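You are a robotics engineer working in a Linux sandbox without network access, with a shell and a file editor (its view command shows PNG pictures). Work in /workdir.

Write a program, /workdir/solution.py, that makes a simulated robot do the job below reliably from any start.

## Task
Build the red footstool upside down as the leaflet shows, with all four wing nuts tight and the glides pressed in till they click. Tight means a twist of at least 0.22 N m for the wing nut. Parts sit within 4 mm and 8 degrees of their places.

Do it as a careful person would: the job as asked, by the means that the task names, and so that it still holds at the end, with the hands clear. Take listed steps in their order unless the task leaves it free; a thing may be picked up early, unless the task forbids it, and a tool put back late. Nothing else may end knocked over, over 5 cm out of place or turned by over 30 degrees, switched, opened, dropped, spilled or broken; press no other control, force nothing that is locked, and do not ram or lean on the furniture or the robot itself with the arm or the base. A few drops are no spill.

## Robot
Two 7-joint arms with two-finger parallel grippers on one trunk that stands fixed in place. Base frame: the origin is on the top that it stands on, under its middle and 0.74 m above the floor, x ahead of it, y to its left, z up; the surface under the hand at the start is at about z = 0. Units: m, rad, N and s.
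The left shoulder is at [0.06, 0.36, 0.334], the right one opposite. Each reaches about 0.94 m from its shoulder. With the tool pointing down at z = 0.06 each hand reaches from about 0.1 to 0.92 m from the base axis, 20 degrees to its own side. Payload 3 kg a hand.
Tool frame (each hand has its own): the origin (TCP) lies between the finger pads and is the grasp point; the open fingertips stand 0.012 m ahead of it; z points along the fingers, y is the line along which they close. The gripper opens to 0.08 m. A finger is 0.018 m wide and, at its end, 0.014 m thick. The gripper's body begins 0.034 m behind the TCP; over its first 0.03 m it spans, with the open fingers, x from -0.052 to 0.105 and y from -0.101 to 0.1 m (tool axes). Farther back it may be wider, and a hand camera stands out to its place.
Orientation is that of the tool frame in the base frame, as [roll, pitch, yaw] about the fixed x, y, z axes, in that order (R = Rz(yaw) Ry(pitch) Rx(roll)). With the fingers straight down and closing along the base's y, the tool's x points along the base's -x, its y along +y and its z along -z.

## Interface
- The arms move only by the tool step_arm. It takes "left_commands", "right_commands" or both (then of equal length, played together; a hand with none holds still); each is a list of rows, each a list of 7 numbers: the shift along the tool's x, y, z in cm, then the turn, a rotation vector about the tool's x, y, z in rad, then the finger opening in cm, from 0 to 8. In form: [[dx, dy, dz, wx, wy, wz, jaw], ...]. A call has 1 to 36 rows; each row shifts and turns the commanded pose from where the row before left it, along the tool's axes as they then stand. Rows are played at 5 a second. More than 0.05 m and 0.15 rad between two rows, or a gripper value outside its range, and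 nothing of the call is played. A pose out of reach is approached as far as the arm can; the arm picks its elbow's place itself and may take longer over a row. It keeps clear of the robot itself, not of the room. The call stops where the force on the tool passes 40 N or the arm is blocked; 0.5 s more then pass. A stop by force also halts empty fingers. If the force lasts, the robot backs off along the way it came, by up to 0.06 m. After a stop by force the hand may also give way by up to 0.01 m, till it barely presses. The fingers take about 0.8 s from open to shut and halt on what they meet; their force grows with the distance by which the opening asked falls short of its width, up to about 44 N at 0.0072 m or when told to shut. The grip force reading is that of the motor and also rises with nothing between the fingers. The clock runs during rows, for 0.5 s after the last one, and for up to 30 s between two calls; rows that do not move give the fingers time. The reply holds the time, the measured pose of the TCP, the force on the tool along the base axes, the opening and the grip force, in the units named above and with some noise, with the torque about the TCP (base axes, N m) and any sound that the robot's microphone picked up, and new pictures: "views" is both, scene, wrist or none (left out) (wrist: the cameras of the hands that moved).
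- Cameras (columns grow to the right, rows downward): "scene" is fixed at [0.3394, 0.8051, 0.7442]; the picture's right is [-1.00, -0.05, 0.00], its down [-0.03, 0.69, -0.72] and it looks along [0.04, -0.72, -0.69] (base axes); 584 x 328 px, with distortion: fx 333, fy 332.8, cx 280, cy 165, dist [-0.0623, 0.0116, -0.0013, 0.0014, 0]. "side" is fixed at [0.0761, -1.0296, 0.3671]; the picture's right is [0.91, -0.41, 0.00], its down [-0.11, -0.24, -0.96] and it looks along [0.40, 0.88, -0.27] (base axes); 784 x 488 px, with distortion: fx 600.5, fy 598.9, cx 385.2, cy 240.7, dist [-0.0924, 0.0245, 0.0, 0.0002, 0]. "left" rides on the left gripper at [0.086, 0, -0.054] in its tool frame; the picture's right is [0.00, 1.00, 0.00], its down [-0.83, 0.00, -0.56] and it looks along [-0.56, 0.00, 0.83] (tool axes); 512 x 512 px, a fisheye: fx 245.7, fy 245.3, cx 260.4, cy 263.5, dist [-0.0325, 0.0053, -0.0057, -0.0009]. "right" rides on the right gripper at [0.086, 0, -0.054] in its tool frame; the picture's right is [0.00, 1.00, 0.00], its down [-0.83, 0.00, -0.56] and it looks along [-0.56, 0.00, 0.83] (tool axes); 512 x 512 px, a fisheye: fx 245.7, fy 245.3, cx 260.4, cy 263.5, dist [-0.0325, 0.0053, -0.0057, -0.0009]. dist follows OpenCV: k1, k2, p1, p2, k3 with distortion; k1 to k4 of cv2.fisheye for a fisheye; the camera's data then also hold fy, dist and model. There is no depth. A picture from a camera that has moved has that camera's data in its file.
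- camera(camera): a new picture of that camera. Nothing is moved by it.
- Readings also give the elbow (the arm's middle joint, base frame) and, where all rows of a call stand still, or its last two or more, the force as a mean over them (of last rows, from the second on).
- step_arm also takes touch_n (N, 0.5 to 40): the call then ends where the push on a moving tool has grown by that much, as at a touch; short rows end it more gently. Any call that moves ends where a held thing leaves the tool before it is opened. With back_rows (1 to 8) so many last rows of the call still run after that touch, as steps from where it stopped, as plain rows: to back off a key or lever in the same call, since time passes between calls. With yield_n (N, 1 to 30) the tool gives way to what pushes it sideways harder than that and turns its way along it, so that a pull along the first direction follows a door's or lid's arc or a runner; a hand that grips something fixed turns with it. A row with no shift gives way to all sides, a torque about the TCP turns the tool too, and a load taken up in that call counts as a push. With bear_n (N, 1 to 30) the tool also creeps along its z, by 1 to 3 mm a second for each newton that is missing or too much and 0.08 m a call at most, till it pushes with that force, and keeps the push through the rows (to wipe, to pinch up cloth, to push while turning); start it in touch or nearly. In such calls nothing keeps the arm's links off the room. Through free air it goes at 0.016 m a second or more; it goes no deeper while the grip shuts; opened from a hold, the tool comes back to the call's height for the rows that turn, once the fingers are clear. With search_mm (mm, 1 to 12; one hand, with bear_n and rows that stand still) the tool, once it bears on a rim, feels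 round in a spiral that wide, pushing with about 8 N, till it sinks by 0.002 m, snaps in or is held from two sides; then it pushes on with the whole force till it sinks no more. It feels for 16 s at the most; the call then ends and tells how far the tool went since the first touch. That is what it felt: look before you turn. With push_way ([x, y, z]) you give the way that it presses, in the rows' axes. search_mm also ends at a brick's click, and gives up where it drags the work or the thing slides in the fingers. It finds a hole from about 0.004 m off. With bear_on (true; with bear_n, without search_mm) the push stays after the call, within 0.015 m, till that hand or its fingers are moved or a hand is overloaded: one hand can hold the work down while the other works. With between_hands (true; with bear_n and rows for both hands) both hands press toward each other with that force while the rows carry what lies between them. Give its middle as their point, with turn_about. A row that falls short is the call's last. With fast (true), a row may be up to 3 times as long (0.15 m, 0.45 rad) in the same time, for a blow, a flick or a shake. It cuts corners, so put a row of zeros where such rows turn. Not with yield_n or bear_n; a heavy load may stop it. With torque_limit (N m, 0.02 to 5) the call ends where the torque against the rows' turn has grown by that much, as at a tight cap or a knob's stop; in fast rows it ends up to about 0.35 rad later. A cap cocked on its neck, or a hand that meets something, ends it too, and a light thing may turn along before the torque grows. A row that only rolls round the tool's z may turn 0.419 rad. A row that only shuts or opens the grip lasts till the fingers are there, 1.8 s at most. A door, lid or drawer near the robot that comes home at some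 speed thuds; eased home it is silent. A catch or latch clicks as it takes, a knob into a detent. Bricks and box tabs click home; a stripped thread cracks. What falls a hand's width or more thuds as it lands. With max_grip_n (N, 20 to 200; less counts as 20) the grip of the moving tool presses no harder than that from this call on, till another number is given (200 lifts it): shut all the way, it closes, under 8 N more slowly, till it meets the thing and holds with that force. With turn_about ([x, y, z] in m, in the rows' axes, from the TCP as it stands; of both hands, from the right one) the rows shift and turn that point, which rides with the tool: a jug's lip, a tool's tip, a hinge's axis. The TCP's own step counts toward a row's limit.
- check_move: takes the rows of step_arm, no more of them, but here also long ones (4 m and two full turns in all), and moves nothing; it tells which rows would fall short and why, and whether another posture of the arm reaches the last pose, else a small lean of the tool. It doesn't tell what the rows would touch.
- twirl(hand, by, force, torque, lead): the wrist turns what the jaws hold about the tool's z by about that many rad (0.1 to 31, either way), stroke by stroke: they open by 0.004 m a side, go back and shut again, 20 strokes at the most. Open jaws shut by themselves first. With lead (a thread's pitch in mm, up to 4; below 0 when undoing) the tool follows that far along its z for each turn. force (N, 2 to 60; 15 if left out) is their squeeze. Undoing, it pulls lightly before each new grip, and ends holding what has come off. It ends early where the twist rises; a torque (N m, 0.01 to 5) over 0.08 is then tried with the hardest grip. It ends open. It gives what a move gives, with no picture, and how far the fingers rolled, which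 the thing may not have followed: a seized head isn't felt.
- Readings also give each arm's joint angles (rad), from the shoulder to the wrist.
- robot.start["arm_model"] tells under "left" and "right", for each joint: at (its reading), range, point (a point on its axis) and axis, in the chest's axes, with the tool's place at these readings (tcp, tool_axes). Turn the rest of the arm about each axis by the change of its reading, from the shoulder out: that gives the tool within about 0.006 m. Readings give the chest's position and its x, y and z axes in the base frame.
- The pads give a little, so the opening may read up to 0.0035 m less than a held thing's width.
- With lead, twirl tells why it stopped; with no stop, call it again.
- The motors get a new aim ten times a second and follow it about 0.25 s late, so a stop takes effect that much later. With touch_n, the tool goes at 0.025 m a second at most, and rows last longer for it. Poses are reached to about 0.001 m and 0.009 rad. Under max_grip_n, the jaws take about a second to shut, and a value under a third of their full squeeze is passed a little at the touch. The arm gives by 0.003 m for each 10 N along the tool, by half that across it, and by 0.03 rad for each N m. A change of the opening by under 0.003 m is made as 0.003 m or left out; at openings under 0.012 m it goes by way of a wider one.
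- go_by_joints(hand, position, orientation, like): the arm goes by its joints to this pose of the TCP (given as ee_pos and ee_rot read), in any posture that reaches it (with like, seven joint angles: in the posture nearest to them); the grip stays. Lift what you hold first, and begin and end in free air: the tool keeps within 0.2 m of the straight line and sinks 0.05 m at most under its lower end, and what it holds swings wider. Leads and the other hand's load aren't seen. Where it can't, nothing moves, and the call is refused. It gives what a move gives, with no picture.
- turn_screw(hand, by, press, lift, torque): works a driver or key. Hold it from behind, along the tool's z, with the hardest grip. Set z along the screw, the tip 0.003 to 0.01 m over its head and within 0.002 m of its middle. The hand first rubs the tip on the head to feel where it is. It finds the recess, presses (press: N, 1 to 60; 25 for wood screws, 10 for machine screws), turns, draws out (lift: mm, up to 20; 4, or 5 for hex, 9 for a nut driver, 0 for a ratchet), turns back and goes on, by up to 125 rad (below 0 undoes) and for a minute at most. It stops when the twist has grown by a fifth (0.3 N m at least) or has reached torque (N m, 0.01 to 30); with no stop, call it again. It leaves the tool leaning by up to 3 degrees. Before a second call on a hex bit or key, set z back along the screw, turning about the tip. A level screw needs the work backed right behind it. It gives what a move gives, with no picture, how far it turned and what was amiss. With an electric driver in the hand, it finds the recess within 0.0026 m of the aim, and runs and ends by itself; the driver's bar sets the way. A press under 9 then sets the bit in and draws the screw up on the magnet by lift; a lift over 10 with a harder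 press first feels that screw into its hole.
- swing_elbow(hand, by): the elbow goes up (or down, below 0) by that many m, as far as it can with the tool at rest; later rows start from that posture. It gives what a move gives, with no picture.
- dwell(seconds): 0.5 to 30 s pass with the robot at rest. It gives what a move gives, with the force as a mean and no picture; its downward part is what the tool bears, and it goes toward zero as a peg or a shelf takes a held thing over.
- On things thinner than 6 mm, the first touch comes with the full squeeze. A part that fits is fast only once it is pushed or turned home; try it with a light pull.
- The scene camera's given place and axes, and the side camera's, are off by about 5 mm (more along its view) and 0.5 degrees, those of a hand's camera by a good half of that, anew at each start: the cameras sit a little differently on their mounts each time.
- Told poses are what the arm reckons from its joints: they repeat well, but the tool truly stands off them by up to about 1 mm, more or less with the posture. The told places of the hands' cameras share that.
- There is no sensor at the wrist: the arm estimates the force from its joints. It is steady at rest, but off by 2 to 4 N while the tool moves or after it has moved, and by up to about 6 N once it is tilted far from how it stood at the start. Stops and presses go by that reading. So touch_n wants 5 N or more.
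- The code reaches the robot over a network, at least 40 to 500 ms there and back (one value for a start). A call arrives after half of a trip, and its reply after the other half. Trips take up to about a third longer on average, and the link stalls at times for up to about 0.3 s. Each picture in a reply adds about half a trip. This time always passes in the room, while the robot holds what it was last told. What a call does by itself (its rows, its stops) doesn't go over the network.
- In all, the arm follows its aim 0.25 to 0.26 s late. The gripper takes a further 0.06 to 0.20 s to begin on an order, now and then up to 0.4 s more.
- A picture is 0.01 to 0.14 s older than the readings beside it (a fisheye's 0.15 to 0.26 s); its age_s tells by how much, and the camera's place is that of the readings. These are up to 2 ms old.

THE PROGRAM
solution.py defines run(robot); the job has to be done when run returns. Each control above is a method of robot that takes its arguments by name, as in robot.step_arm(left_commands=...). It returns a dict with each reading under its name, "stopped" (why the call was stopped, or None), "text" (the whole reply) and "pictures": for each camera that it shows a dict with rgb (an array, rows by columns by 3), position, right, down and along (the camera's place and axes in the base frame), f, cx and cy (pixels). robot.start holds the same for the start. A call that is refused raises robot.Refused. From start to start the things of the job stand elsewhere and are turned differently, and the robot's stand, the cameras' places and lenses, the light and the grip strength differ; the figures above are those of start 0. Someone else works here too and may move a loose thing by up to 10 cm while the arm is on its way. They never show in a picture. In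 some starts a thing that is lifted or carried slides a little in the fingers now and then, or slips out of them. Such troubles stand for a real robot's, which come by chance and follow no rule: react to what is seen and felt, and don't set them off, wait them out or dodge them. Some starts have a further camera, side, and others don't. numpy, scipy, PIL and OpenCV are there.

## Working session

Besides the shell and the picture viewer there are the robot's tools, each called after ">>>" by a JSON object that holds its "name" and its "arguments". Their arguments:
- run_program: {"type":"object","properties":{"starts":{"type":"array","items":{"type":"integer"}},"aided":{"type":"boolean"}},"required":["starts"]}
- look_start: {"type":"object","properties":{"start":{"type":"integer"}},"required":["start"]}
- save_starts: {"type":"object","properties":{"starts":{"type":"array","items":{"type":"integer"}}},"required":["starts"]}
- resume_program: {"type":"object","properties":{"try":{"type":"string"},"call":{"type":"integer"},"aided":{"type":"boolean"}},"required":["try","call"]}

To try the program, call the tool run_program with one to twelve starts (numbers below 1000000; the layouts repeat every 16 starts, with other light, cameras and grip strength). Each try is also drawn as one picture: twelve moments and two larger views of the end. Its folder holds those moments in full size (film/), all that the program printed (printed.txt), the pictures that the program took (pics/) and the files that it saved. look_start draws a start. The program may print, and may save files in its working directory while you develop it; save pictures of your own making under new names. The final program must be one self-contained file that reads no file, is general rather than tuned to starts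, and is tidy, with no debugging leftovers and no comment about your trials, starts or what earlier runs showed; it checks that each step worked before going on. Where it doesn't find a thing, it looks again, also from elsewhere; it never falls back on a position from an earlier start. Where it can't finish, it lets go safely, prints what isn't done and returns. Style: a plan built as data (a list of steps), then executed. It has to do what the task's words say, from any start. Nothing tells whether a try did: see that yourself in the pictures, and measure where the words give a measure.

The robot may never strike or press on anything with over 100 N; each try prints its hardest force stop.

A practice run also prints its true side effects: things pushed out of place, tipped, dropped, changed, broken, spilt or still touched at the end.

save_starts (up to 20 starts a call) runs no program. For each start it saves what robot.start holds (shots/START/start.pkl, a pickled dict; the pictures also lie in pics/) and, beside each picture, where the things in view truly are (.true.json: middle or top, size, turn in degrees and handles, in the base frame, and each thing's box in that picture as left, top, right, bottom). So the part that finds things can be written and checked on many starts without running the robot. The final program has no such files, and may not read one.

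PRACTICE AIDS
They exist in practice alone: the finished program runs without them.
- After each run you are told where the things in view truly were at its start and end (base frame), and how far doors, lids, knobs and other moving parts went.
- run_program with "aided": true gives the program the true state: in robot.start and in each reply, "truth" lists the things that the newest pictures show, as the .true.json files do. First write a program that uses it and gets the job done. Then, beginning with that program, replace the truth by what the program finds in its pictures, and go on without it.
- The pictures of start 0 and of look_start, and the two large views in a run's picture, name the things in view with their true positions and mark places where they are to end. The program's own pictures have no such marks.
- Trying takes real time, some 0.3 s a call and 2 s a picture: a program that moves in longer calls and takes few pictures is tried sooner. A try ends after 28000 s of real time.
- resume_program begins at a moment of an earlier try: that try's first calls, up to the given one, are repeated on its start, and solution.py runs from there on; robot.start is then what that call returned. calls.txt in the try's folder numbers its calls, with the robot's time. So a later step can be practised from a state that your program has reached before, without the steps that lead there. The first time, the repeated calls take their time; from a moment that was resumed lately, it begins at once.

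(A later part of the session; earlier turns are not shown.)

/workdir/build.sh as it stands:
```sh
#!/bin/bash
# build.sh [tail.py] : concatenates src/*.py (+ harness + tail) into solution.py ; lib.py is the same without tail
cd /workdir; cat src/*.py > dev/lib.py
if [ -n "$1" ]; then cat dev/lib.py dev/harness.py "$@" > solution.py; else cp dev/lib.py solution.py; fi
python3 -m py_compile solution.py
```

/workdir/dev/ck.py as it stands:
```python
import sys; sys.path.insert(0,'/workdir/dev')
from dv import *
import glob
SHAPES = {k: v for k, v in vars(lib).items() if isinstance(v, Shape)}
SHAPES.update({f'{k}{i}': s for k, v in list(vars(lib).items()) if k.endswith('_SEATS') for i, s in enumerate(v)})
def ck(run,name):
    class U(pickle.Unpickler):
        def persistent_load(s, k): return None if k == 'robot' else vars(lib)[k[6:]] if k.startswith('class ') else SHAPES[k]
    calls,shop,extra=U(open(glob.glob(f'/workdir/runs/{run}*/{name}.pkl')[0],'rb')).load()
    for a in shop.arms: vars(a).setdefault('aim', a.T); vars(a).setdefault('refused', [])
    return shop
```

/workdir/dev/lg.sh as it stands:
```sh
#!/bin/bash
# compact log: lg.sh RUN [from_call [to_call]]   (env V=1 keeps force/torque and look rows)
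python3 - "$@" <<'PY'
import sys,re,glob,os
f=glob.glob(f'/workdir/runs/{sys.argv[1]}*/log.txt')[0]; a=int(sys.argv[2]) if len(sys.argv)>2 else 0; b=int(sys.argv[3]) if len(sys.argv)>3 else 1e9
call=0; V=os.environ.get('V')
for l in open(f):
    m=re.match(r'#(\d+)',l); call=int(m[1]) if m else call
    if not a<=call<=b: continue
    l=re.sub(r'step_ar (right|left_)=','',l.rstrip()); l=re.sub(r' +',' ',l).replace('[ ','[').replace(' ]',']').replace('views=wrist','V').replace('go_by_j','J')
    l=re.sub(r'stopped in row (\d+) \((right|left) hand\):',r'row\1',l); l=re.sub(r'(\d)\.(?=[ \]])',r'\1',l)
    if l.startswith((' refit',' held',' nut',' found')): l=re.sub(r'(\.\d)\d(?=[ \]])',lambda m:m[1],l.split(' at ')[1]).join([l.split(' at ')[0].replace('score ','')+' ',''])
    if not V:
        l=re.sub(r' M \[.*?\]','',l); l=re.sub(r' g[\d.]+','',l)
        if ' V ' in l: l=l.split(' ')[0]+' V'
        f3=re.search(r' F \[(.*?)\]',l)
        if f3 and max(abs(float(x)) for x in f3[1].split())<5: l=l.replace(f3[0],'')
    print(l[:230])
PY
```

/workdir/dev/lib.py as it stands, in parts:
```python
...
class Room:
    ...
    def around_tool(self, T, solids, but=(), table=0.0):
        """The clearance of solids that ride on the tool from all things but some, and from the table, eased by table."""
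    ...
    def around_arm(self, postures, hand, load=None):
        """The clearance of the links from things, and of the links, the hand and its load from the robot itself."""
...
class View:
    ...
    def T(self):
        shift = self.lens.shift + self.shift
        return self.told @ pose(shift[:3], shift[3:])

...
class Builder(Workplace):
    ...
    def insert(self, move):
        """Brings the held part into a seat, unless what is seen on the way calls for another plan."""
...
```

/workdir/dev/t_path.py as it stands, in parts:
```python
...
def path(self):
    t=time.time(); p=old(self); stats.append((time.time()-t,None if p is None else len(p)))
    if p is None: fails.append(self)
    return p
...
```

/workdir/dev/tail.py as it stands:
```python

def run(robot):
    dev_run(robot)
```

```bash
cd /workdir && cat > dev/t_start.py <<'E'
import sys; sys.path.insert(0,'/workdir/dev')
from ck import *
shop=ck('032_start20','failed')
for arm in shop.arms:
    print(arm.hand, arm.q, arm.T[:3,3])
    room=shop.room(arm)
    print(' arm', room.around_arm(arm.q[None], arm.gripper), 'tool', room.around_tool(arm.T, arm.gripper), len(arm.barred))
E
./build.sh dev/tail.py >/dev/null; OMP_NUM_THREADS=1 python3 dev/t_start.py; head -20 runs/032_start23/log.txt | cut -c1-200
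```

```text
left [ 0.361  0.438  0.035  1.632 -0.017  1.072  0.4  ] [0.683 0.103 0.267]
 arm [0.04] tool -0.0015156999951920977 9
right [ 1.026 -0.801 -0.01   0.902  0.026  1.597 -0.511] [ 0.062 -0.357  1.065]
 arm [0.04] tool 0.04 0
!! TROUBLE the right arm finds no free path < lay_out survey look_from travel follow_path
!! TROUBLE the right arm finds no free path < lay_out survey look_from travel follow_path
!! TROUBLE the right arm finds no free path < lay_out survey look_from travel follow_path
!! TROUBLE the right arm finds no free path < lay_out survey look_from travel follow_path
!! TROUBLE the right arm finds no free path < lay_out survey look_from travel follow_path
!! TROUBLE the right arm finds no free path < lay_out survey look_from travel follow_path
#1 t30.8 r go_by_j  p [ 674.9 -110.1  294.4] F [-0.3 -0.3  0.7] M [0.25 0.02 0.07] w80.0 g0.0  
#2 t31.9 r go_by_j  p [642.7 -96.2 368.9] F [ 0.6 -1.2  0.8] M [0.18 0.09 0.09] w80.0 g0.1  
#3 t33.7 r go_by_j  p [408.5 -38.3 842.4] F [-2.1 -1.   0.5] M [ 0.25 -0.19 -0.01] w80.0 g0.0  
#4 t36.1 r go_by_j  p [  62.5 -355.3 1064.6] F [-1.  -2.6  0.7] M [ 0.13 -0.17  0.18] w80.0 g0.0  
#5 t38.6 l go_by_j  p [600.4 360.1 359.7] F [-0.7 -2.6  1.5] M [ 0.17 -0.21 -0.17] w80.0 g0.2  
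#6 t39.6 l step_ar left_=2 views=wrist p [600.3 360.2 359.7] F [-0.6 -2.6  1.5] M [ 0.18 -0.17 -0.17] w80.0 g0.0  
#7 t42.0 l go_by_j  p [449.8  99.8 339.6] F [-1.  -1.2  0.7] M [ 0.17 -0.1  -0.08] w80.0 g0.1  
#8 t43.1 l step_ar left_=2 views=wrist p [449.8  99.9 339.6] F [-1.3 -0.7  0.6] M [ 0.13 -0.14 -0.09] w80.0 g0.0  
#9 t45.1 l go_by_j  p [220.   50.1 359.7] F [-0.4 -3.   0.8] M [ 0.27 -0.09 -0.06] w80.0 g0.1  
#10 t46.1 l step_ar left_=2 views=wrist p [220.   50.1 359.7] F [-0.2 -3.   0.8] M [ 0.28 -0.08 -0.05] w80.0 g0.1  
#11 t49.5 l go_by_j  p [440.2 119.6 339.8] F [ 0.1 -3.2  0.1] M [ 0.3  -0.15 -0.13] w80.0 g0.0  
#12 t50.5 l step_ar left_=2 views=wrist p [440.1 119.4 339.9] F [ 0.2 -3.4  0.1] M [ 0.31 -0.15 -0.14] w80.0 g0.0  
#13 t52.7 l go_by_j  p [349.7 540.4 340.1] F [ 0.3 -1.7 -0.8] M [ 0.07  0.1  -0.21] w80.0 g0.1  
#14 t53.7 l step_ar left_=2 views=wrist p [350.  539.9 340. ] F [-0.7 -1.5 -1.3] M [ 0.03  0.02 -0.15] w80.0 g0.1  
```

```bash
cd /workdir && for s in 16 18 23 30; do echo "=== $s"; grep -nE "SLID|left the tool|thud|TROUBLE" runs/032_start$s/log.txt | cut -c1-150 | awk '{k=$0; sub(/^[0-9]+:/,"",k); if (k!=p) print; p=k}' | head -24; done
```

```text
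=== 16
599:  SLID [ 1.93  0.07 -1.37] [ 0.11 -0.65  0.17]
1322:!! TROUBLE no glide can be brought to its place < action set_in <lambda> _choose choose
=== 18
971:!! TROUBLE the wing nut is not to be seen on its stud < tighten spin_down <lambda> _see_nut see_nut
1212:!! TROUBLE the wing nut is not to be seen on its stud < spin_down close_in <lambda> _see_nut see_nut
1439:  SLID [ 1.09  0.17 -2.48] [  0.07 -16.83   0.21]
1544:  SLID [-2.2   0.01  2.28] [0.   1.06 0.02]
1551:!! TROUBLE the glide does not go in < dev_run carry_out action set_in insert
1571:!! TROUBLE the fingers missed the glide < dev_run carry_out action set_in take
1749:  SLID [ 1.16  0.27 -2.81] [ 0.22  0.54 -0.38]
1750:!! TROUBLE the right arm finds no free path < action set_in insert travel follow_path
1754:!! TROUBLE the right arm finds no free path < review look_around look_from travel follow_path
1763:!! TROUBLE the right arm was stopped on its way < look_from travel follow_path <genexpr> swing
1792:!! TROUBLE the right arm was stopped on its way < insert travel follow_path <genexpr> swing
=== 23
1:!! TROUBLE the right arm finds no free path < lay_out survey look_from travel follow_path
232:  SLID [ 0.33 -0.09 -0.1 ] [-0.03  0.02  3.47]
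308:  SLID [ 2.07 -0.22 -0.46] [-0.27  0.56 -0.13]
314:  SLID [-2.62  0.07 -0.8 ] [ 0.09 -0.2   0.26]
818:!! TROUBLE the wing nut is not to be seen on its stud < spin_down close_in <lambda> _see_nut see_nut
1513:!! TROUBLE the glide is not to be seen in its place < dev_run carry_out action set_in insert
=== 30
157:  SLID [2.3  0.33 6.63] [-0.04 -0.13  2.46]
449:  SLID [ 1.65 -0.54  2.6 ] [-0.09  0.48  0.04]
1135:!! TROUBLE the stool is not where it was < action set_in insert sight see_base
1189:#773 t1775.5 l go_by_j  p [435.5 291.7 164.1] F [-1.8 -0.2  2.4] M [ 0.19 -0.21  0.2 ] w0.0 g32.5 stopped (left hand): the held thing left the to
1190:!! TROUBLE the glide slipped out of the fingers < travel follow_path <genexpr> swing check_hold
1202:!! TROUBLE no glide can be brought to its place < action set_in <lambda> _choose choose
```

```bash
cd /workdir && grep -nE "^(--|==)" runs/032_start30/log.txt | tail -22 | cut -c1-150; dev/lg.sh 032_start30 700 790 | cut -c1-170
```

```text
960:-- prepare r0.0 y79 p7 n12 h23 (0.6s)
1002:-- prepare r0.0 y-66 p-0 n3 h24 (0.9s)
1036:-- stroke from 0.05 to 0.37, wings advanced 43
1037:== saved s7_4 at call 680, cpu 92 t1588 mem 341
1038:-- choose glide: r0.6 x0 z24 p-0 w24 d4 from [161. 206.   0.] to [300. 110. 222.] (0.1s)
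1074:== saved s8_1 at call 703, cpu 94 t1631 mem 341
1075:-- choose glide: r1.5 x0 z26 p-20 w24 d4 from [382. 432.   0.] to [ 450. -108.  222.] (1.1s)
1108:== saved s8_2 at call 723, cpu 97 t1670 mem 341
1109:-- choose glide: r1.8 x0 z27 p30 w24 d4 from [533.  38.   0.] to [449. 110. 222.] (1.9s)
1139:-- review [447.9 109.6 268.2]
1148:-- choose glide: r0.6 x2 z28 p29 w23 d4 held to [ 300. -108.  222.] (0.0s)
1168:== saved s8_3 at call 757, cpu 103 t1739 mem 341
1169:-- choose glide: l1.5 x0 z26 p20 w24 d4 from [292. 519.   0.] to [450. 112. 222.] (0.1s)
1191:-- review [435.5 291.7 164.1]
1203:-- review [408.4 307.6 240. ]
1215:-- review [424.2 280.6 240.1]
1227:-- review [397.3 265.  239.9]
1239:-- review [365.6 264.6 240. ]
1251:-- review [365.7 232.9 240.1]
1264:-- review [334.3 232.8 240.1]
1282:== saved failed at call 820, cpu 118 t1882 mem 341
1283:-- review [302.8 233.  240. ]
#700 t1627.0 r 7 touch=8 p [301 110.9 249.1] w22.3
#701 t1628.3 r 1 p [301 111 249.2] w31.3
#702 t1629.6 r 2 p [300.9 111 280.9] w31.3
#703 V
 top True at [374.91 0.8 -0.01] moved [-0.24 -0.26 -0.02] 0.0
 refit leg 0.64 [299.6 110.2 55.3] yaw -91.0 tilt 0.1 moved [0.1 -0.0 0.1] [0.0 0.1 -0.2]
 refit glide 0.75 [299.7 110.6 224.1] yaw -7.0 tilt 0.1 moved [-0.1 0.3 1.9] [-0.0 -0 0]
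== saved s8_1 at call 703, cpu 94 t1631 mem 341
-- choose glide: r1.5 x0 z26 p-20 w24 d4 from [382 432 0] to [450 -108 222] (1.1s)
#704 t1633.9 r 1 p [300.7 111 280.5] w39.1
#705 t1635.7 r J p [340.6 171.9 292.5] w39.1
#706 t1638.8 r J p [382 431.8 90.9] w39.1
#707 V
 refit glide 0.70 [381.0 432.8 0.0] yaw 82.7 tilt 0.0 moved [0.8 0.5 0] [0 0 -0]
#708 t1642.9 r 8 touch=10 p [380.9 432.4 56.2] w39.1
#709 V
 refit glide 0.45 [381.1 433.0 0.0] yaw 82.7 tilt 0.0 moved [0.3 -0.0 0] [0 -0 -0]
#710 t1646.6 r 6 touch=10 p [380.5 432.8 26.4] w39.1
#711 t1647.9 r 1 p [380.6 432.8 26.5] w22.0
#712 t1649.8 r 5 p [380.8 433.1 91.3] w22.0
#713 V
 held glide 0.66 [380.7 433.0 64.9] yaw 82.5 tilt 0.2 moved [-0.0 0.1 -0.4] [-0.0 -0.2 0.0]
#714 t1655.0 r J p [450.4 -107.8 283.1] w22.0
#715 V
 held glide 0.64 [450.6 -108.2 257.3] yaw 149.9 tilt 0.5 moved [0.6 0.0 -0.1] [0.0 -0.4 -0.0]
 top True at [374.58 1.12 0.04] moved [-0.34 0.32 0.05] 0.0
 refit leg 0.78 [450.0 -108.0 55.0] yaw 88.8 tilt 0.1 moved [0.2 -0.1 -0.0] [0.0 -0.0 -1.2]
#716 t1658.0 r 1 p [449.5 -106.7 283.6] w22.0
#717 t1659.8 r 4 touch=10 p [449.3 -106.8 266.5] w22.0
#718 V
 held glide 0.52 [449.9 -107.4 241.0] yaw 148.9 tilt 0.1 moved [-0.0 0.0 -0.3] [-0.0 -0.0 0.0]
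 top True at [374.65 0.99 -0.01] moved [0.08 -0.13 -0.05] -0.0
 refit leg 0.75 [450.2 -108.3 55.0] yaw 88.1 tilt 0.2 moved [-0.0 -0 0.0] [-0.0 0.0 -0.7]
#719 t1662.8 r 1 touch=10 p [449.3 -106.8 262.4] w22.0
#720 t1665.1 r 7 touch=8 p [448.8 -106.4 251.3] w22.0
#721 t1666.9 r 1 p [448.8 -106.4 251.3] w31.0
#722 t1668.2 r 2 p [449.1 -106.8 282.5] w31.0
#723 V
 top True at [374.57 0.94 -0] moved [-0.09 -0.05 0.01] 0.0
 refit leg 0.78 [450.2 -108.4 55.1] yaw 88.2 tilt 0.4 moved [0.3 -0.2 0.0] [0.1 0.2 0.1]
 refit glide 0.51 [450.1 -108 223.0] yaw 148.2 tilt 0.4 moved [-0.2 0.5 1.0] [-0.0 -0 0]
== saved s8_2 at call 723, cpu 97 t1670 mem 341
-- choose glide: r1.8 x0 z27 p30 w24 d4 from [533 38 0] to [449 110 222] (1.9s)
#724 t1673.3 r 1 p [449.2 -106.7 282.4] w40.0
#725 t1676.0 r J p [489.1 -56.5 292.1] w40.0
#726 t1679.6 r J p [532.5 38.7 91.4] w40.0
#727 V
 refit glide 0.74 [533.3 38.4 0.0] yaw -21.4 tilt 0.0 moved [0.7 0.4 0] [0 -0 -0]
#728 t1683.6 r 8 touch=10 p [534.2 38.5 56.6] w40.0
#729 V
 refit glide 0.78 [533.2 38.7 0.0] yaw -21.4 tilt 0.0 moved [-0.2 0.1 0] [0 -0 0]
#730 t1687.2 r 6 touch=10 p [533.7 39 27.4] w40.0
#731 t1688.8 r 1 p [533.6 39 27.5] w22.0
#732 t1690.7 r 5 p [533.8 38.3 91.5] w22.0
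#733 V
 held glide 0.61 [533.1 38.8 64.6] yaw -21.6 tilt 0.3 moved [0.7 0.1 0.1] [0.0 0.1 0.1]
#734 t1696.3 r J p [510.3 73.7 346] w22.0
#735 t1700.0 r J p [448.9 110.4 283.8] w22.0
#736 V
 held glide 0.64 [450.8 112.2 256.8] yaw -132.0 tilt 0.2 moved [1.4 -0.0 1.1] [0 -0.0 0.0]
 top True at [374.51 1.06 0.01] moved [-0.07 0.12 0.01] 0.0
 refit leg 0.40 [450.4 111.1 55.0] yaw -179.8 tilt 0.3 moved [-0.7 -1.0 -0.0] [0.0 0.2 -0.0]
#737 t1702.9 r 1 p [447.8 109.6 283.7] w22.0
#738 t1704.6 r 4 touch=10 p [447.9 109.6 268.1] w22.0
#739 V
 held glide 0.72 [449.4 111.1 240.5] yaw -132.0 tilt 0.5 moved [-0.7 -0.0 0.4] [-0 0.2 -0]
 top True at [374.46 0.81 0.01] moved [-0.05 -0.25 0.01] 0.0
 refit leg 0.33 [450.6 112.5 55.0] yaw -179.7 tilt 0.4 moved [-0.4 -1.0 -0.0] [-0.3 -0.1 0.0]
!! TROUBLE the stool is not where it was < action set_in insert sight see_base
#740 t1707.5 r 1 p [447.8 109.6 283.7] w22.0
#741 V
 held glide 0.71 [449.2 111.1 255.7] yaw -131.9 tilt 0.7 moved [-0.2 -0.0 0.1] [-0.0 0.2 -0.0]
-- review [447.9 109.6 268.2]
#742 t1712.3 r J p [516.7 229.5 319.4] w22.0
#743 V
#744 t1716.0 r J p [586.1 109.5 319.3] w22.0
#745 V
#746 t1719.9 r J p [517.5 -9.8 319.8] w22.0
#747 V
 top True at [374.43 1.62 0.47] moved [-0.12 0.76 0.45] 0.0
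 hints []
-- choose glide: r0.6 x2 z28 p29 w23 d4 held to [300 -108 222] (0.0s)
#748 t1725.3 r J p [301 -107 285] w22.0
#749 V
 held glide 0.64 [299.2 -108.2 256.6] yaw 50.0 tilt 0.3 moved [0.3 0.3 0.4] [0.1 0.2 0.2]
 top True at [374.48 0.82 0.01] moved [0.16 -0.75 -0.46] 0.0
 refit leg 0.62 [299.4 -108.6 55.1] yaw 2.0 tilt 0.4 moved [-0.0 0.6 0.0] [0.2 0.3 -0.1]
#750 t1728.4 r 1 p [302.6 -107.2 285] w22.0
#751 t1730.1 r 4 touch=10 p [302.5 -107.1 269.2] w22.0
#752 V
 held glide 0.70 [300.7 -108.1 240.7] yaw 50.1 tilt 0.6 moved [-0.6 -0.1 0.0] [-0.0 0.2 -0.0]
 top True at [374.5 0.98 0.02] moved [0.03 0.16 0.01] -0.1
 refit leg 0.58 [299.5 -108.0 55.1] yaw 1.8 tilt 0.5 moved [0.3 0.2 0.0] [0.1 0.1 -0.1]
#753 t1733.1 r 1 touch=10 p [302.8 -107.2 265.6] w22.0
#754 t1735.4 r 7 touch=8 p [302.5 -107.2 254.1] w22.0
#755 t1736.7 r 1 p [302.6 -107.2 254.1] w31.0
#756 t1738.0 r 2 p [302.6 -107.1 284.9] w31.0
#757 V
 top True at [374.29 1.1 0.02] moved [-0.21 0.12 -0] 0.0
 refit leg 0.53 [299.6 -107.9 55.1] yaw 1.8 tilt 0.5 moved [0.1 0.0 0.0] [0 -0.0 -0.0]
 refit glide 0.79 [300.6 -107.9 224.8] yaw 49.8 tilt 0.5 moved [0.0 0.7 2.7] [-0.0 -0 0]
== saved s8_3 at call 757, cpu 103 t1739 mem 341
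-- choose glide: l1.5 x0 z26 p20 w24 d4 from [292 519 0] to [450 112 222] (0.1s)
#758 t1742.1 l 1 p [61.9 357 1064] F [-3.2 0.5 5.6] w40.0
#759 t1744.4 r J p [319 -47.7 739.6] w31.0
#760 t1746.7 r J p [61.8 -356.6 1064.4] w31.0
#761 t1749.2 l J p [463.2 135.9 795.9] w40.0
#762 t1751.7 l J p [612.5 448.4 365.4] w40.0
#763 t1754.1 l J p [391.7 582.3 98.6] w40.0
#764 t1756.7 l J p [291.6 519.4 92.1] w40.0
#765 V
 refit glide 0.79 [292.5 519.3 0.0] yaw -138.2 tilt 0.0 moved [-0.7 0.7 0] [-0 0 -0]
#766 t1760.7 l 8 touch=10 p [292.6 519.1 56.3] w40.0
#767 V
 refit glide 0.79 [292.1 519.3 0.0] yaw -138.2 tilt 0.0 moved [0.2 -0.2 0] [-0 -0 0]
#768 t1764.3 l 6 touch=10 p [292.7 519.8 26.4] w40.0
#769 t1765.9 l 1 p [292.7 519.8 26.4] w22.0
#770 t1767.7 l 5 p [292.5 519.2 91.7] w22.0
#771 V
 held glide 0.59 [292.1 518.9 65.7] yaw -138.1 tilt 0.2 moved [0.5 0.0 -0.2] [0.0 -0.0 0.0]
#772 t1773.1 l J p [369.2 377.8 106.1] w22.0
 OTHER POSTURE [-0.38 0.15 0.51 2.35 0.04 1.26 0.7] [0.33 -0.03 0.06 2.17 0.2 1.35 0.79]
#773 t1775.5 l J p [435.5 291.7 164.1] w0.0 stopped (left hand): the held thing left the tool heard: thud
!! TROUBLE the glide slipped out of the fingers < travel follow_path <genexpr> swing check_hold
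-- review [435.5 291.7 164.1]
#774 t1778.3 l J p [435.6 153.1 320.5] w0.0
#775 V
#776 t1782.7 l J p [419.8 264.3 239.8] w0.0
#777 V
#778 t1787.6 l J p [408.4 307.6 240] w0.0
#779 V
 refit holder plate 0.94 [427.3 309.1 -0.3] yaw 89.9 tilt 0.0 moved [-0.0 -0.0 -0.1] [0.0 0 -0.0]
 refit holder bar 0.86 [299.6 319.4 -0.0] yaw -90.1 tilt 0.0 moved [0.0 0.2 0] [-0 -0 -0]
 found glide 0.85 [372.2 159.7 21.8] yaw -114.0 tilt 180.0 moved [0 0 0] [0 0 0]
 hints []
!! TROUBLE no glide can be brought to its place < action set_in <lambda> _choose choose
-- review [408.4 307.6 240]
#780 t1794.1 l J p [408 339 239.6] w0.0
#781 V
#782 t1798.8 l J p [381.5 291.8 240.5] w0.0
#783 V
#784 t1803.6 l J p [424.3 280.5 240.1] w0.0
#785 V
 refit glide 0.81 [372.3 159.6 21.8] yaw -114.0 tilt 180.0 moved [0 -0.1 -0] [0 0 0]
 refit holder plate 0.88 [427.5 309.1 -0.4] yaw 89.9 tilt 0.0 moved [0.0 -0.2 -0.1] [0 0 0]
 refit holder bar 0.88 [299.6 319.4 -0.0] yaw -90.0 tilt 0.0 moved [-0 0.0 -0.0] [-0 -0 0.0]
 hints []
!! TROUBLE no glide can be brought to its place < action set_in <lambda> _choose choose
-- review [424.2 280.6 240.1]
#786 t1807.7 l J p [439.8 253.1 239.7] w0.0
#787 V
#788 t1810.7 l J p [423.8 141.8 320.3] w0.0
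#789 V
#790 t1814.8 l J p [397.3 265.1 239.8] w0.0
```

```bash
cd /workdir && cat dev/t_why.py; cat dev/t_plan.py; grep -nE "^(--|==|!!)" runs/032_start16/log.txt | grep -A12 s7_4 | cut -c1-150; grep -E "found glide" runs/032_start16/log.txt | cut -c1-120
```

```text
import sys; sys.path.insert(0,'/workdir/dev')
from t_plan import *
def upto(n,shape,near):
    shop=shop_of(n)
    for step in PLAN[1:]:
        if step.action is not Fitter.set_in: continue
        sh=step.targets[0].shape; loose=shop.loose(sh)
        if sh is shape:
            body=min(loose,key=lambda b:norm(b.T[:2,3]-near)); loose=[b for b in loose if b is not body]
        for s,b in zip(step.targets,loose): b.T=shop.target(s); shop.built[s]=b
        if sh is shape: return shop,body,[s for s in step.targets if s not in shop.built]
def why(shop,body):
    pl=shop.planner([body]); acc=pl.first
    for a,arm in enumerate(shop.arms):
        idx=np.argwhere(np.isfinite(acc.cost[a])); idx=idx[np.argsort(acc.cost[a][tuple(idx.T)])][:150]; res={}
        for g,s in idx:
            T=acc.sites[s].T@pl.grasps[g].T; room=pl.rooms[arm]; hand=hand_solids(pl.grasps[g].width+SPARE)
            if acc.work_out(a,g,s)==1: k='shaft'
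            elif np.isfinite(acc.cost[a,g,s]): k='ok'
            else:
                qs=arm.chain.postures(T,48); qs=qs[arm.chain.slack(qs)>0.06]
                k='noIK' if not len(qs) else 'arm%d'%(10*round(room.around_arm(qs,hand).max()*100))
            res[k]=res.get(k,0)+1
        print('   ',arm.hand,len(idx),res)
if __name__=='__main__':
  for n,shape,near in [(1,SHORT_CLEAT,(.19,-.31)),(3,LEG,(.5,.1)),(3,SHORT_CLEAT,(.05,-.21)),(6,GLIDE,(.24,.34)),(10,SHORT_CLEAT,(.19,-.29)),(12,LEG,(.44,.25)),(12,NUT,(.18,.39)),(12,GLIDE,(.18,.27)),(15,NUT,(.14,-.25))]:
    shop,body,free=upto(n,shape,np.array(near)); print(n,shape.name,body.T[:3,3],'yaw',round(yaw_of(body.T)/DEG),'z',body.T[:3,2],'top',shop.top.T[:2,3],round(yaw_of(shop.top.T)/DEG), [(b.shape.name,round(b.shape.solids.distance(apply(inv(b.T)@body.T,body.shape.cloud)).min()*1000)) for b in shop.things if b is not body and b.shape.solids.distance(apply(inv(b.T)@body.T,body.shape.cloud)).min()<0.05])
    why(shop,body)
import sys; sys.path.insert(0,'/workdir/dev')
from dv import *
BYNAME={s.name:s for s in STOCK}
class FakeRobot:
    def __init__(s,n): s.start=pickle.load(open(f'/workdir/shots/{n%16}/start.pkl','rb'))
def swing(arm,q,room=None):
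    arm.q=q; arm.T=arm.aim=arm.chain.frames(q)[7]; arm.swings=getattr(arm,'swings',0)+1
    if arm.held: arm.held.T=arm.T@arm.in_hand
    return True
def fingers(arm,o): arm.opening=o; arm.width=o
Arm.swing=swing; Arm.fingers=fingers
def shop_of(n):
    shop=Fitter(FakeRobot(n))
    shop.bodies=[Body(BYNAME[k],T,s) for k,T,s in pickle.load(open(f'/workdir/data/found{n}.pkl','rb'))]
    shop.fixed[1:]=[Body(NEXT_TABLE, pose((0, y + 0.22 * np.sign(y), 0))) for y in (-0.72,0.72)]
    for a in shop.arms: a.swing(PARKED)
    return shop
def describe(m):
    g=m.grasp.T; s=m.goal.site
    return f"{m.arm.hand[0]}{m.cost:.1f} x{g[0,3]*1000:.0f} z{g[2,3]*1000:.0f} p{np.degrees(np.arctan2(g[2,0],-g[2,2])):.0f}"+(f' d{s.drop*1000:.0f}' if s.drop else '')+('' if s.seat else f' SPOT tilt{np.degrees(np.arccos(s.T[2,2].clip(-1,1))):.0f} z{s.T[2,3]*1000:.0f}')
def do(shop,m):
    arm,b=m.arm,m.start.site.body; b.T=m.start.site.T
    arm.fingers(m.grasp.width+SPARE); shop.travel(arm,m.start.posture)
    arm.fingers(m.grasp.width); arm.held,arm.in_hand=b,inv(m.grasp.T); b.T=arm.T@arm.in_hand
    try: shop.travel(arm,m.goal.posture)
    finally:
        arm.held=None; b.T=m.goal.site.T; arm.fingers(m.grasp.width+LET_GO)
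        if m.goal.site.seat: shop.built[m.goal.site.seat]=b
def fill(shop,seats,force=True):
    out=[]
    for _ in range(len(seats)+4):
        free=[s for s in seats if s not in shop.built]
        if not free: break
        try:
            m=shop.choose(free); out.append(describe(m)); do(shop,m)
        except Trouble as e:
            loose=shop.loose(seats[0].shape)
            out.append(f'!!{e} {[b.T[:3,3].round(2).tolist() for b in loose]}')
            if free[0] not in shop.built:
                b=loose[0] if loose else Body(seats[0].shape,np.eye(4)); b.T=shop.target(free[0]); shop.built[free[0]]=b
                if not loose: shop.bodies.append(b)
    return out
def chore(shop,chores,seat):
    try:
        arm,c=shop.prepare(chores,seat); T=inv(shop.top.T)@c.poses[0]
        return f'{arm.hand[0]}{c.cost:.1f} y{np.degrees(np.arctan2(-T[1,1],T[0,1])):.0f} p{np.degrees(np.arcsin(T[2,0])):.0f} n{len(c.poses)}'
    except Trouble as e: return f'!!{e}'
if __name__=='__main__':
  for n in map(int,sys.argv[1:]):
    shop=shop_of(n); print('layout',n)
    for step in PLAN[1:]:
        t=time.time()
        if step.action is Fitter.set_in: out=fill(shop,step.targets)
        elif step.action is Fitter.tighten:
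            out=[]
            for s in step.targets:
                foot=shop.foot(s); out.append(chore(shop,cranks(foot),s)); shop.built[s].T[2,3]=foot[2]
                out.append(chore(shop,strokes(foot,shop.rng.uniform(0,3.14),0.1),s))
        else: out=[chore(shop,[Chore(0,0,[hand_down(apply(shop.target(s),Z*(GLIDE_TOP*MM+0.012)),y*DEG)]) for y in ROUND],s) for s in step.targets]
        print(f'  {step.targets[0].shape.name} {time.time()-t:.0f}s:',' | '.join(out),flush=True)
1217:== saved s7_4 at call 792, cpu 105 t1537 mem 360
1218:-- choose glide: r0.4 x0 z24 p-0 w24 d4 from [193. 145.   0.] to [288.  48. 222.] (0.1s)
1252:== saved s8_1 at call 813, cpu 108 t1569 mem 360
1253:-- choose glide: r0.7 x0 z24 p-0 w24 d4 from [207. 258.   0.] to [438.  57. 222.] (0.1s)
1287:== saved s8_2 at call 834, cpu 110 t1604 mem 360
1288:-- choose glide: r0.9 x0 z24 p-0 w24 d4 from [317. 360.   0.] to [ 450. -164.  222.] (0.1s)
1322:!! TROUBLE no glide can be brought to its place < action set_in <lambda> _choose choose
1323:-- review [ 448.1 -163.9  280.2]
1332:!! TROUBLE no glide can be brought to its place < action set_in <lambda> _choose choose
1333:-- review [ 378.7 -283.8  320.1]
1342:!! TROUBLE no glide can be brought to its place < action set_in <lambda> _choose choose
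1343:-- review [ 405.6 -268.4  240. ]
1353:!! TROUBLE no glide can be brought to its place < action set_in <lambda> _choose choose
  found glide score 0.76 at [207.21 258.04   0.01] yaw -168.6 tilt 0.0 moved [0. 0. 0.] [0. 0. 0.]
  found glide score 0.74 at [298.76 441.48   0.01] yaw 112.1 tilt 0.0 moved [0. 0. 0.] [0. 0. 0.]
  found glide score 0.70 at [317.26 359.74   0.01] yaw -48.2 tilt 0.0 moved [0. 0. 0.] [0. 0. 0.]
  found glide score 0.69 at [193.22 145.3    0.03] yaw 170.7 tilt 0.0 moved [0. 0. 0.] [0. 0. 0.]
```

```bash
cd /workdir && grep -nE "^(--|==|!!)" runs/032_start18/log.txt | grep -A30 s7_4 | cut -c1-150; n=$(grep -n "SLID \[ 1.09" runs/032_start18/log.txt | cut -d: -f1); sed -n "$((n-22)),$((n+12))p" runs/032_start18/log.txt | sed 's/step_ar //; s/ M \[[^]]*\]//; s/  */ /g' | cut -c1-150
```

```text
1424:== saved s7_4 at call 941, cpu 134 t1992 mem 350
1425:-- choose glide: r1.6 x0 z27 p30 w24 d4 from [283. 197.   2.] to [369. -10. 222.] (0.1s)
1446:-- choose glide: r1.1 x3 z24 p47 w23 d4 held to [ 360. -159.  222.] (0.1s)
1551:!! TROUBLE the glide does not go in < dev_run carry_out action set_in insert
1552:-- review [ 598.7 -432.6   88.3]
1561:-- choose glide: r0.5 x0 z24 p-0 w24 d4 from [ 598. -432.   -0.] to [368.  -9. 222.] (0.1s)
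1571:!! TROUBLE the fingers missed the glide < dev_run carry_out action set_in take
1575:-- review [ 599.4 -434.7   26.1]
1584:-- review [ 595.18 -434.6     9.03]
1592:-- review [ 594.85 -436.3    13.23]
1600:-- review [ 560. -550.    0.]
1608:-- choose glide: r0.8 x0 z24 p-0 w24 d4 from [549. 233.   0.] to [368.  -9. 222.] (0.2s)
1642:== saved s8_1 at call 1077, cpu 152 t2227 mem 350
1643:-- review [ 596.44 -435.86   11.79]
1652:-- review [ 600.5  -432.36   10.9 ]
1660:-- review [ 560. -550.    0.]
1668:-- choose glide: r1.0 x0 z24 p-0 w24 d4 from [346. 359.  -0.] to [149.   4. 222.] (0.2s)
1702:== saved s8_2 at call 1117, cpu 161 t2304 mem 350
1703:-- review [ 598.54 -432.25    8.91]
1711:-- review [ 599.39 -429.66   10.9 ]
1719:-- review [ 560. -550.    0.]
1727:-- choose glide: r3.0 x0 z26 p-20 w24 d4 from [ 23. 223.   0.] to [ 357. -158.  222.] (1.0s)
1750:!! TROUBLE the right arm finds no free path < action set_in insert travel follow_path
1753:-- review [ 23.1 223.4  92.2]
1754:!! TROUBLE the right arm finds no free path < review look_around look_from travel follow_path
1757:-- review [ 23.1 223.4  92.2]
1763:!! TROUBLE the right arm was stopped on its way < look_from travel follow_path <genexpr> swing
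1766:-- review [-118.2  286.5  903.7]
1785:-- choose glide: r0.9 x2 z24 p-20 w23 d4 held to [ 357. -158.  222.] (0.1s)
1792:!! TROUBLE the right arm was stopped on its way < insert travel follow_path <genexpr> swing
1793:== saved failed at call 1183, cpu 203 t2475 mem 350
 twist 3 [ 0.02 -0.01] w41.6
#939 t1988.5 r right=3 p [256.4 -38.1 182.6] F [ 0.9 -0.4 0.2] w41.6 g0.0 
#940 t1989.6 r right=2 views=wrist p [256.4 -38. 182.4] F [ 0.9 -0.4 0.2] w41.6 g0.1 
 top True at [254.21 -78.2 -0.03] moved [-0.01 -0.29 0.03] -0.1
 nut wing nut score 0.54 at [256.75 -38.42 129.09] yaw -121.1 tilt 0.0 moved [0.24 0.23 0.01] [ 0.02 -0. -16.29]
#941 t1992.1 r right=6 p [256.2 -38.1 277.5] F [ 0.2 -0.4 -0.2] w41.6 g0.1 
-- stroke from 0.13 to 0.73, wings advanced 17
== saved s7_4 at call 941, cpu 134 t1992 mem 350
-- choose glide: r1.6 x0 z27 p30 w24 d4 from [283. 197. 2.] to [369. -10. 222.] (0.1s)
#942 t1993.8 r right=1 p [256.3 -38. 277.5] F [ 0.4 -0.2 -0.2] w38.8 g0.1 
#943 t1997.5 r go_by_j p [272.2 76.4 223.5] F [ 0.7 -0.8 0.1] w38.8 g0.0 
#944 t2001.6 r go_by_j p [262.8 198.2 84.8] F [ 0.1 -0.2 1.4] w38.8 g0.2 
#945 t2002.8 r right=2 views=wrist p [262.9 198.2 84.8] F [ 0.3 -0.2 1.6] w38.8 g0.1 
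 refit glide score 0.81 at [285.24 197.28 1.92] yaw -4.4 tilt 50.0 moved [ 1.15 0.34 -1.36] [-0.13 0. -0.11]
#946 t2005.3 r right=8 touch=10 p [264.4 198.8 49.1] F [-0.3 -0.1 1.6] w38.8 g0.0 
#947 t2006.4 r right=2 views=wrist p [264.3 198.8 49.3] F [-0.3 -0.1 1.6] w38.8 g0.0 
 refit glide score 0.81 at [285.96 197.15 1.92] yaw -5.0 tilt 50.0 moved [ 0.47 0.01 -0.55] [-0.45 0. -0.38]
#948 t2008.7 r right=7 touch=10 p [265. 198.5 18.7] F [ 0.4 -0.3 0.8] w38.8 g0.1 
#949 t2009.9 r right=1 p [265. 198.4 18.7] F [ 0.4 -0.3 0.8] w22.4 g40.2 
#950 t2011.7 r right=5 p [265.3 198. 84.4] F [ 0.1 -0.6 0.5] w22.4 g39.7 
#951 t2012.9 r right=2 views=wrist p [265.3 198.1 84.2] F [ 0.1 -0.6 0.4] w22.4 g39.8 
 held glide score 0.56 at [285.78 196.62 67.39] yaw -5.5 tilt 50.1 moved [-0.06 0.32 -0.45] [0.05 0.03 0.13]
 SLID [ 1.09 0.17 -2.48] [ 0.07 -16.83 0.21]
#952 t2015.6 r go_by_j p [358.5 81.8 306.2] F [ 1.2 -0.1 0.3] w22.4 g40.6 
#953 t2017.9 r go_by_j p [368.8 -11. 283.9] F [ 1.4 -0.3 1.4] w22.4 g40.2 
#954 t2019.2 r right=2 views=wrist p [368.7 -11. 283.8] F [1.4 0. 2.1] w22.4 g39.6 
 held glide score 0.45 at [372.31 -12.49 260.05] yaw -28.1 tilt 16.6 moved [-0.44 0.14 -0.25] [0.04 0.11 0.21]
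 top True at [254.62 -77.6 0.03] moved [0.4 0.57 0.07] 0.0
 refit leg score 0.79 at [368.28 -8.87 55.14] yaw 176.1 tilt 0.1 moved [ 0.68 -0.63 0.04] [ 0.13 -0.09 -0.03]
-- choose glide: r1.1 x3 z24 p47 w23 d4 held to [ 360. -159. 222.] (0.1s)
#955 t2021.6 r go_by_j p [365.6 -69.6 296.4] F [ 1.1 0.8 -0.5] w22.4 g40.5 
#956 t2023.5 r go_by_j p [ 362.1 -158.8 281. ] F [0.9 0.3 0.5] w22.4 g40.5 
#957 t2024.7 r right=2 views=wrist p [ 362.3 -158.5 281. ] F [1. 0.4 0.8] w22.4 g40.3 
 held glide score 0.59 at [ 359.19 -159.04 257.61] yaw 15.1 tilt 0.4 moved [ 0.43 0.06 -0.24] [ 0.01 -0.11 0.07]
 top True at [254.6 -77.93 0. ] moved [-0.01 -0.32 -0.03] 0.0
```

```bash
cd /workdir && OMP_NUM_THREADS=1 python3 dev/vv.py 032_start18 0.8 0 947:256:310:150 951:256:310:150 954:256:310:150 957:256:310:150 960:256:310:150 963:256:310:150; dev/lg.sh 032_start18 957 975 | cut -c1-130
```

```text
#957 V
 held glide 0.59 [359.1 -159.0 257.6] yaw 15.1 tilt 0.4 moved [0.4 0.0 -0.2] [0.0 -0.1 0.0]
 top True at [254.6 -77.93 0] moved [-0.01 -0.32 -0.03] 0.0
 refit leg 0.82 [358.5 -159.1 55.0] yaw 87.1 tilt 0.1 moved [0.0 1.3 0.0] [0.1 -0.0 -0.1]
#958 t2026.1 r 1 p [361.2 -158.4 280.9] w22.4
#959 t2027.7 r 4 touch=10 p [361.7 -158.1 264.7] w22.4
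#960 V
 held glide 0.61 [358.6 -158.5 241.5] yaw 15.1 tilt 0.4 moved [0.0 -0.0 -0.3] [-0.0 -0.0 -0.0]
 top True at [254.59 -77.86 -0.01] moved [-0 0.06 -0.01] 0.0
 refit leg 0.79 [358.5 -159 55.0] yaw 86.9 tilt 0.1 moved [0.0 0.0 0] [0.0 -0 -0.2]
#961 t2030.5 r 1 touch=10 p [361.5 -158.3 259.8] w22.4
#962 t2032.2 r 7 touch=8 p [361.7 -158.1 257.2] w22.2 row5 TOUCH
#963 t2033.3 r 1 p [361.1 -157.7 261.1] w22.2
#964 V
 held glide 0.63 [358.0 -158.3 238.3] yaw 15.2 tilt 0.1 moved [0.2 -0.0 -0.0] [-0.0 -0.0 -0.1]
 top True at [254.67 -77.8 -0.01] moved [0.07 0.07 0] -0.0
 refit leg 0.77 [358.6 -159.0 55.0] yaw 86.8 tilt 0.1 moved [-0.0 -0.0 0] [-0 0.0 -0.1]
#965 t2035.8 r 1 touch=10 p [361.2 -158.2 259.9] w22.2
#966 t2037.6 r 7 touch=8 p [361.2 -157.9 257.4] w22.2 row5 TOUCH
#967 t2038.6 r 1 p [361.4 -157.8 260.4] w22.2
#968 V
 held glide 0.60 [358.2 -158.3 237.6] yaw 14.7 tilt 0.2 moved [0.1 0.0 -0.1] [0.0 -0.0 0.0]
 top True at [254.55 -77.73 -0.01] moved [-0.12 0.07 -0] -0.0
 refit leg 0.78 [358.2 -158.9 55.0] yaw 86.7 tilt 0.1 moved [0 0.1 0.0] [0.0 0 -0.1]
#969 t2041.2 r 1 touch=10 p [362.5 -157.9 259.5] w22.2
#970 t2042.9 r 7 touch=8 p [362.6 -157.9 257.3] w22.2 row5 TOUCH
#971 t2043.9 r 1 p [362.6 -158 260.6] w22.2
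#972 V
 held glide 0.61 [359.3 -158.3 237.8] yaw 14.6 tilt 0.1 moved [0.1 0.0 -0.0] [0.0 -0.0 0.0]
 top True at [254.54 -77.73 -0] moved [-0.01 -0 0] -0.0
 refit leg 0.69 [358.4 -158.9 55.0] yaw 86.5 tilt 0.1 moved [0.0 -0.1 -0] [-0.0 -0 -0.1]
#973 t2046.6 r 1 touch=10 p [359.9 -157.8 259.8] w22.2
#974 t2048.3 r 7 touch=8 p [360.2 -157.7 256.7] w22.2 row5 TOUCH
#975 t2049.3 r 1 p [360.3 -157.4 261.3] w22.2Traceback (most recent call last):
  File "/workdir/dev/vv.py", line 16, in <module>
    c=c.split(':'); v,bs=loadv(run,c[0]); z=zoom if len(c)==1 else zoom*512/int(c[3])
                         ~~~~~^^^^^^^^^^
  File "/workdir/dev/vv.py", line 6, in loadv
    d,shift,gains,width,hand,bodies=pickle.load(open(glob.glob(f'/workdir/runs/{run}*/v{call}.pkl')[0],'rb'))
                                                     ~~~~~~~~~~~~~~~~~~~~~~~~~~~~~~~~~~~~~~~~~~~~~~^^^
IndexError: list index out of range
```

View /workdir/pics/tmp.png

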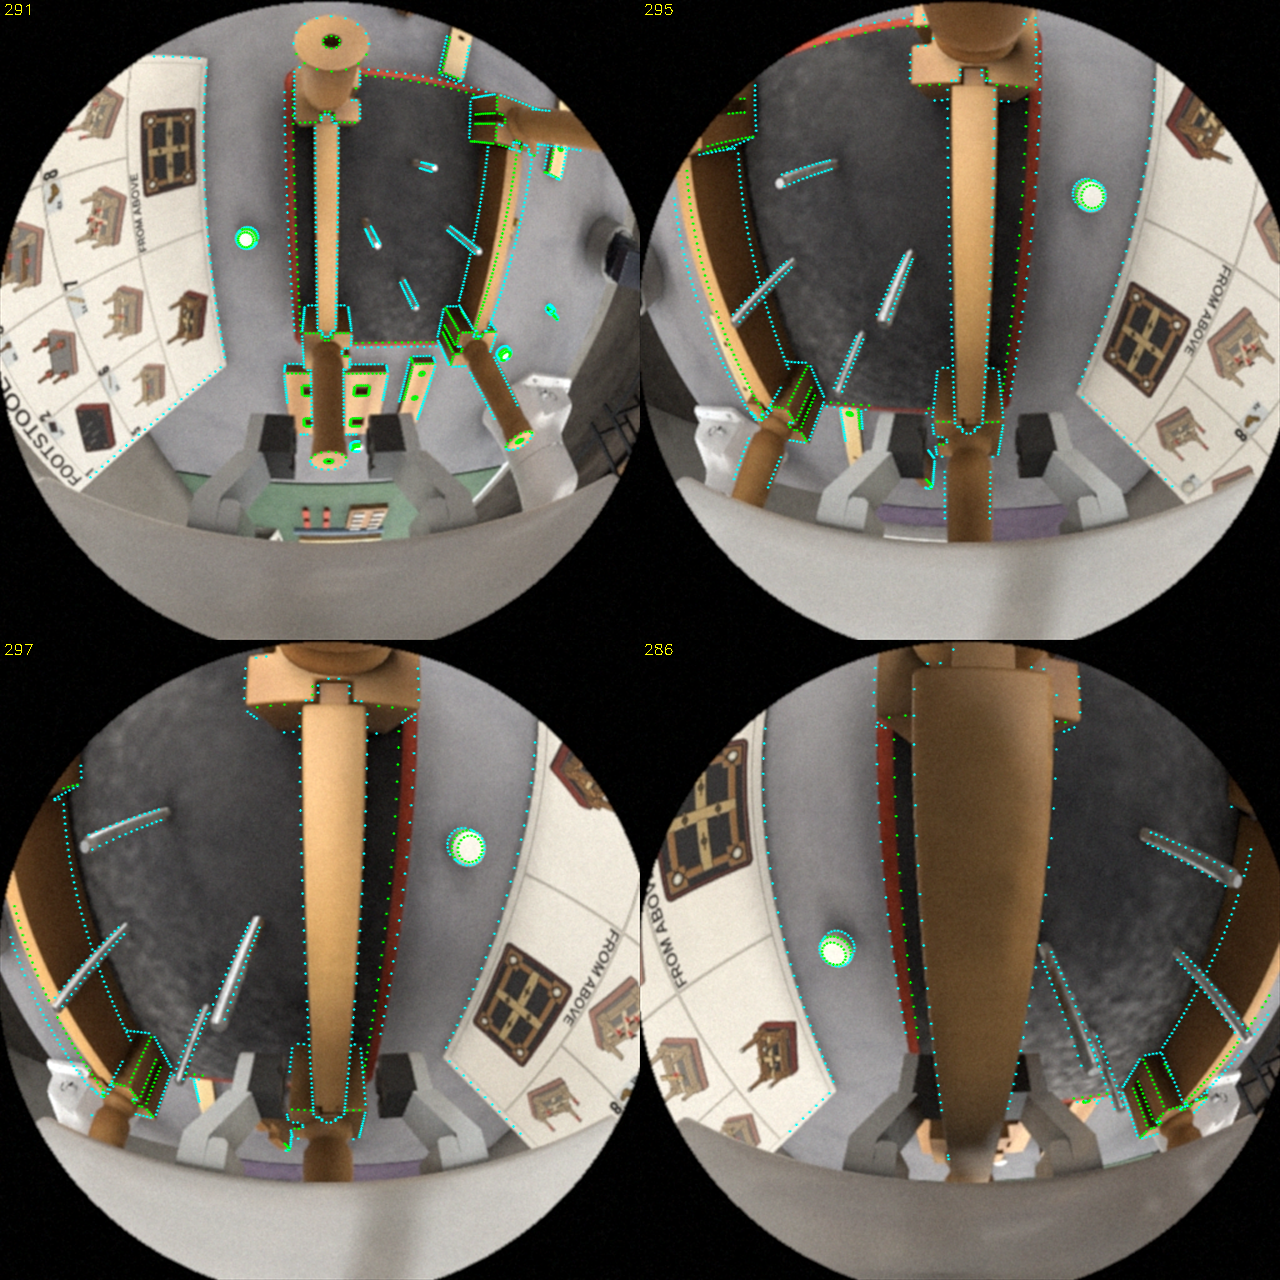

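```bash
cd /workdir && OMP_NUM_THREADS=1 python3 dev/vv.py 032_start18 0.65 0 945:256:310:160 947:256:330:160 951:256:350:160 954:256:350:160 957:256:350:160 964:256:350:160; python3 -c "
import cv2; im=cv2.imread('/workdir/pics/tmp.png'); print(im.shape)"
```

```text
(664, 996, 3)
```

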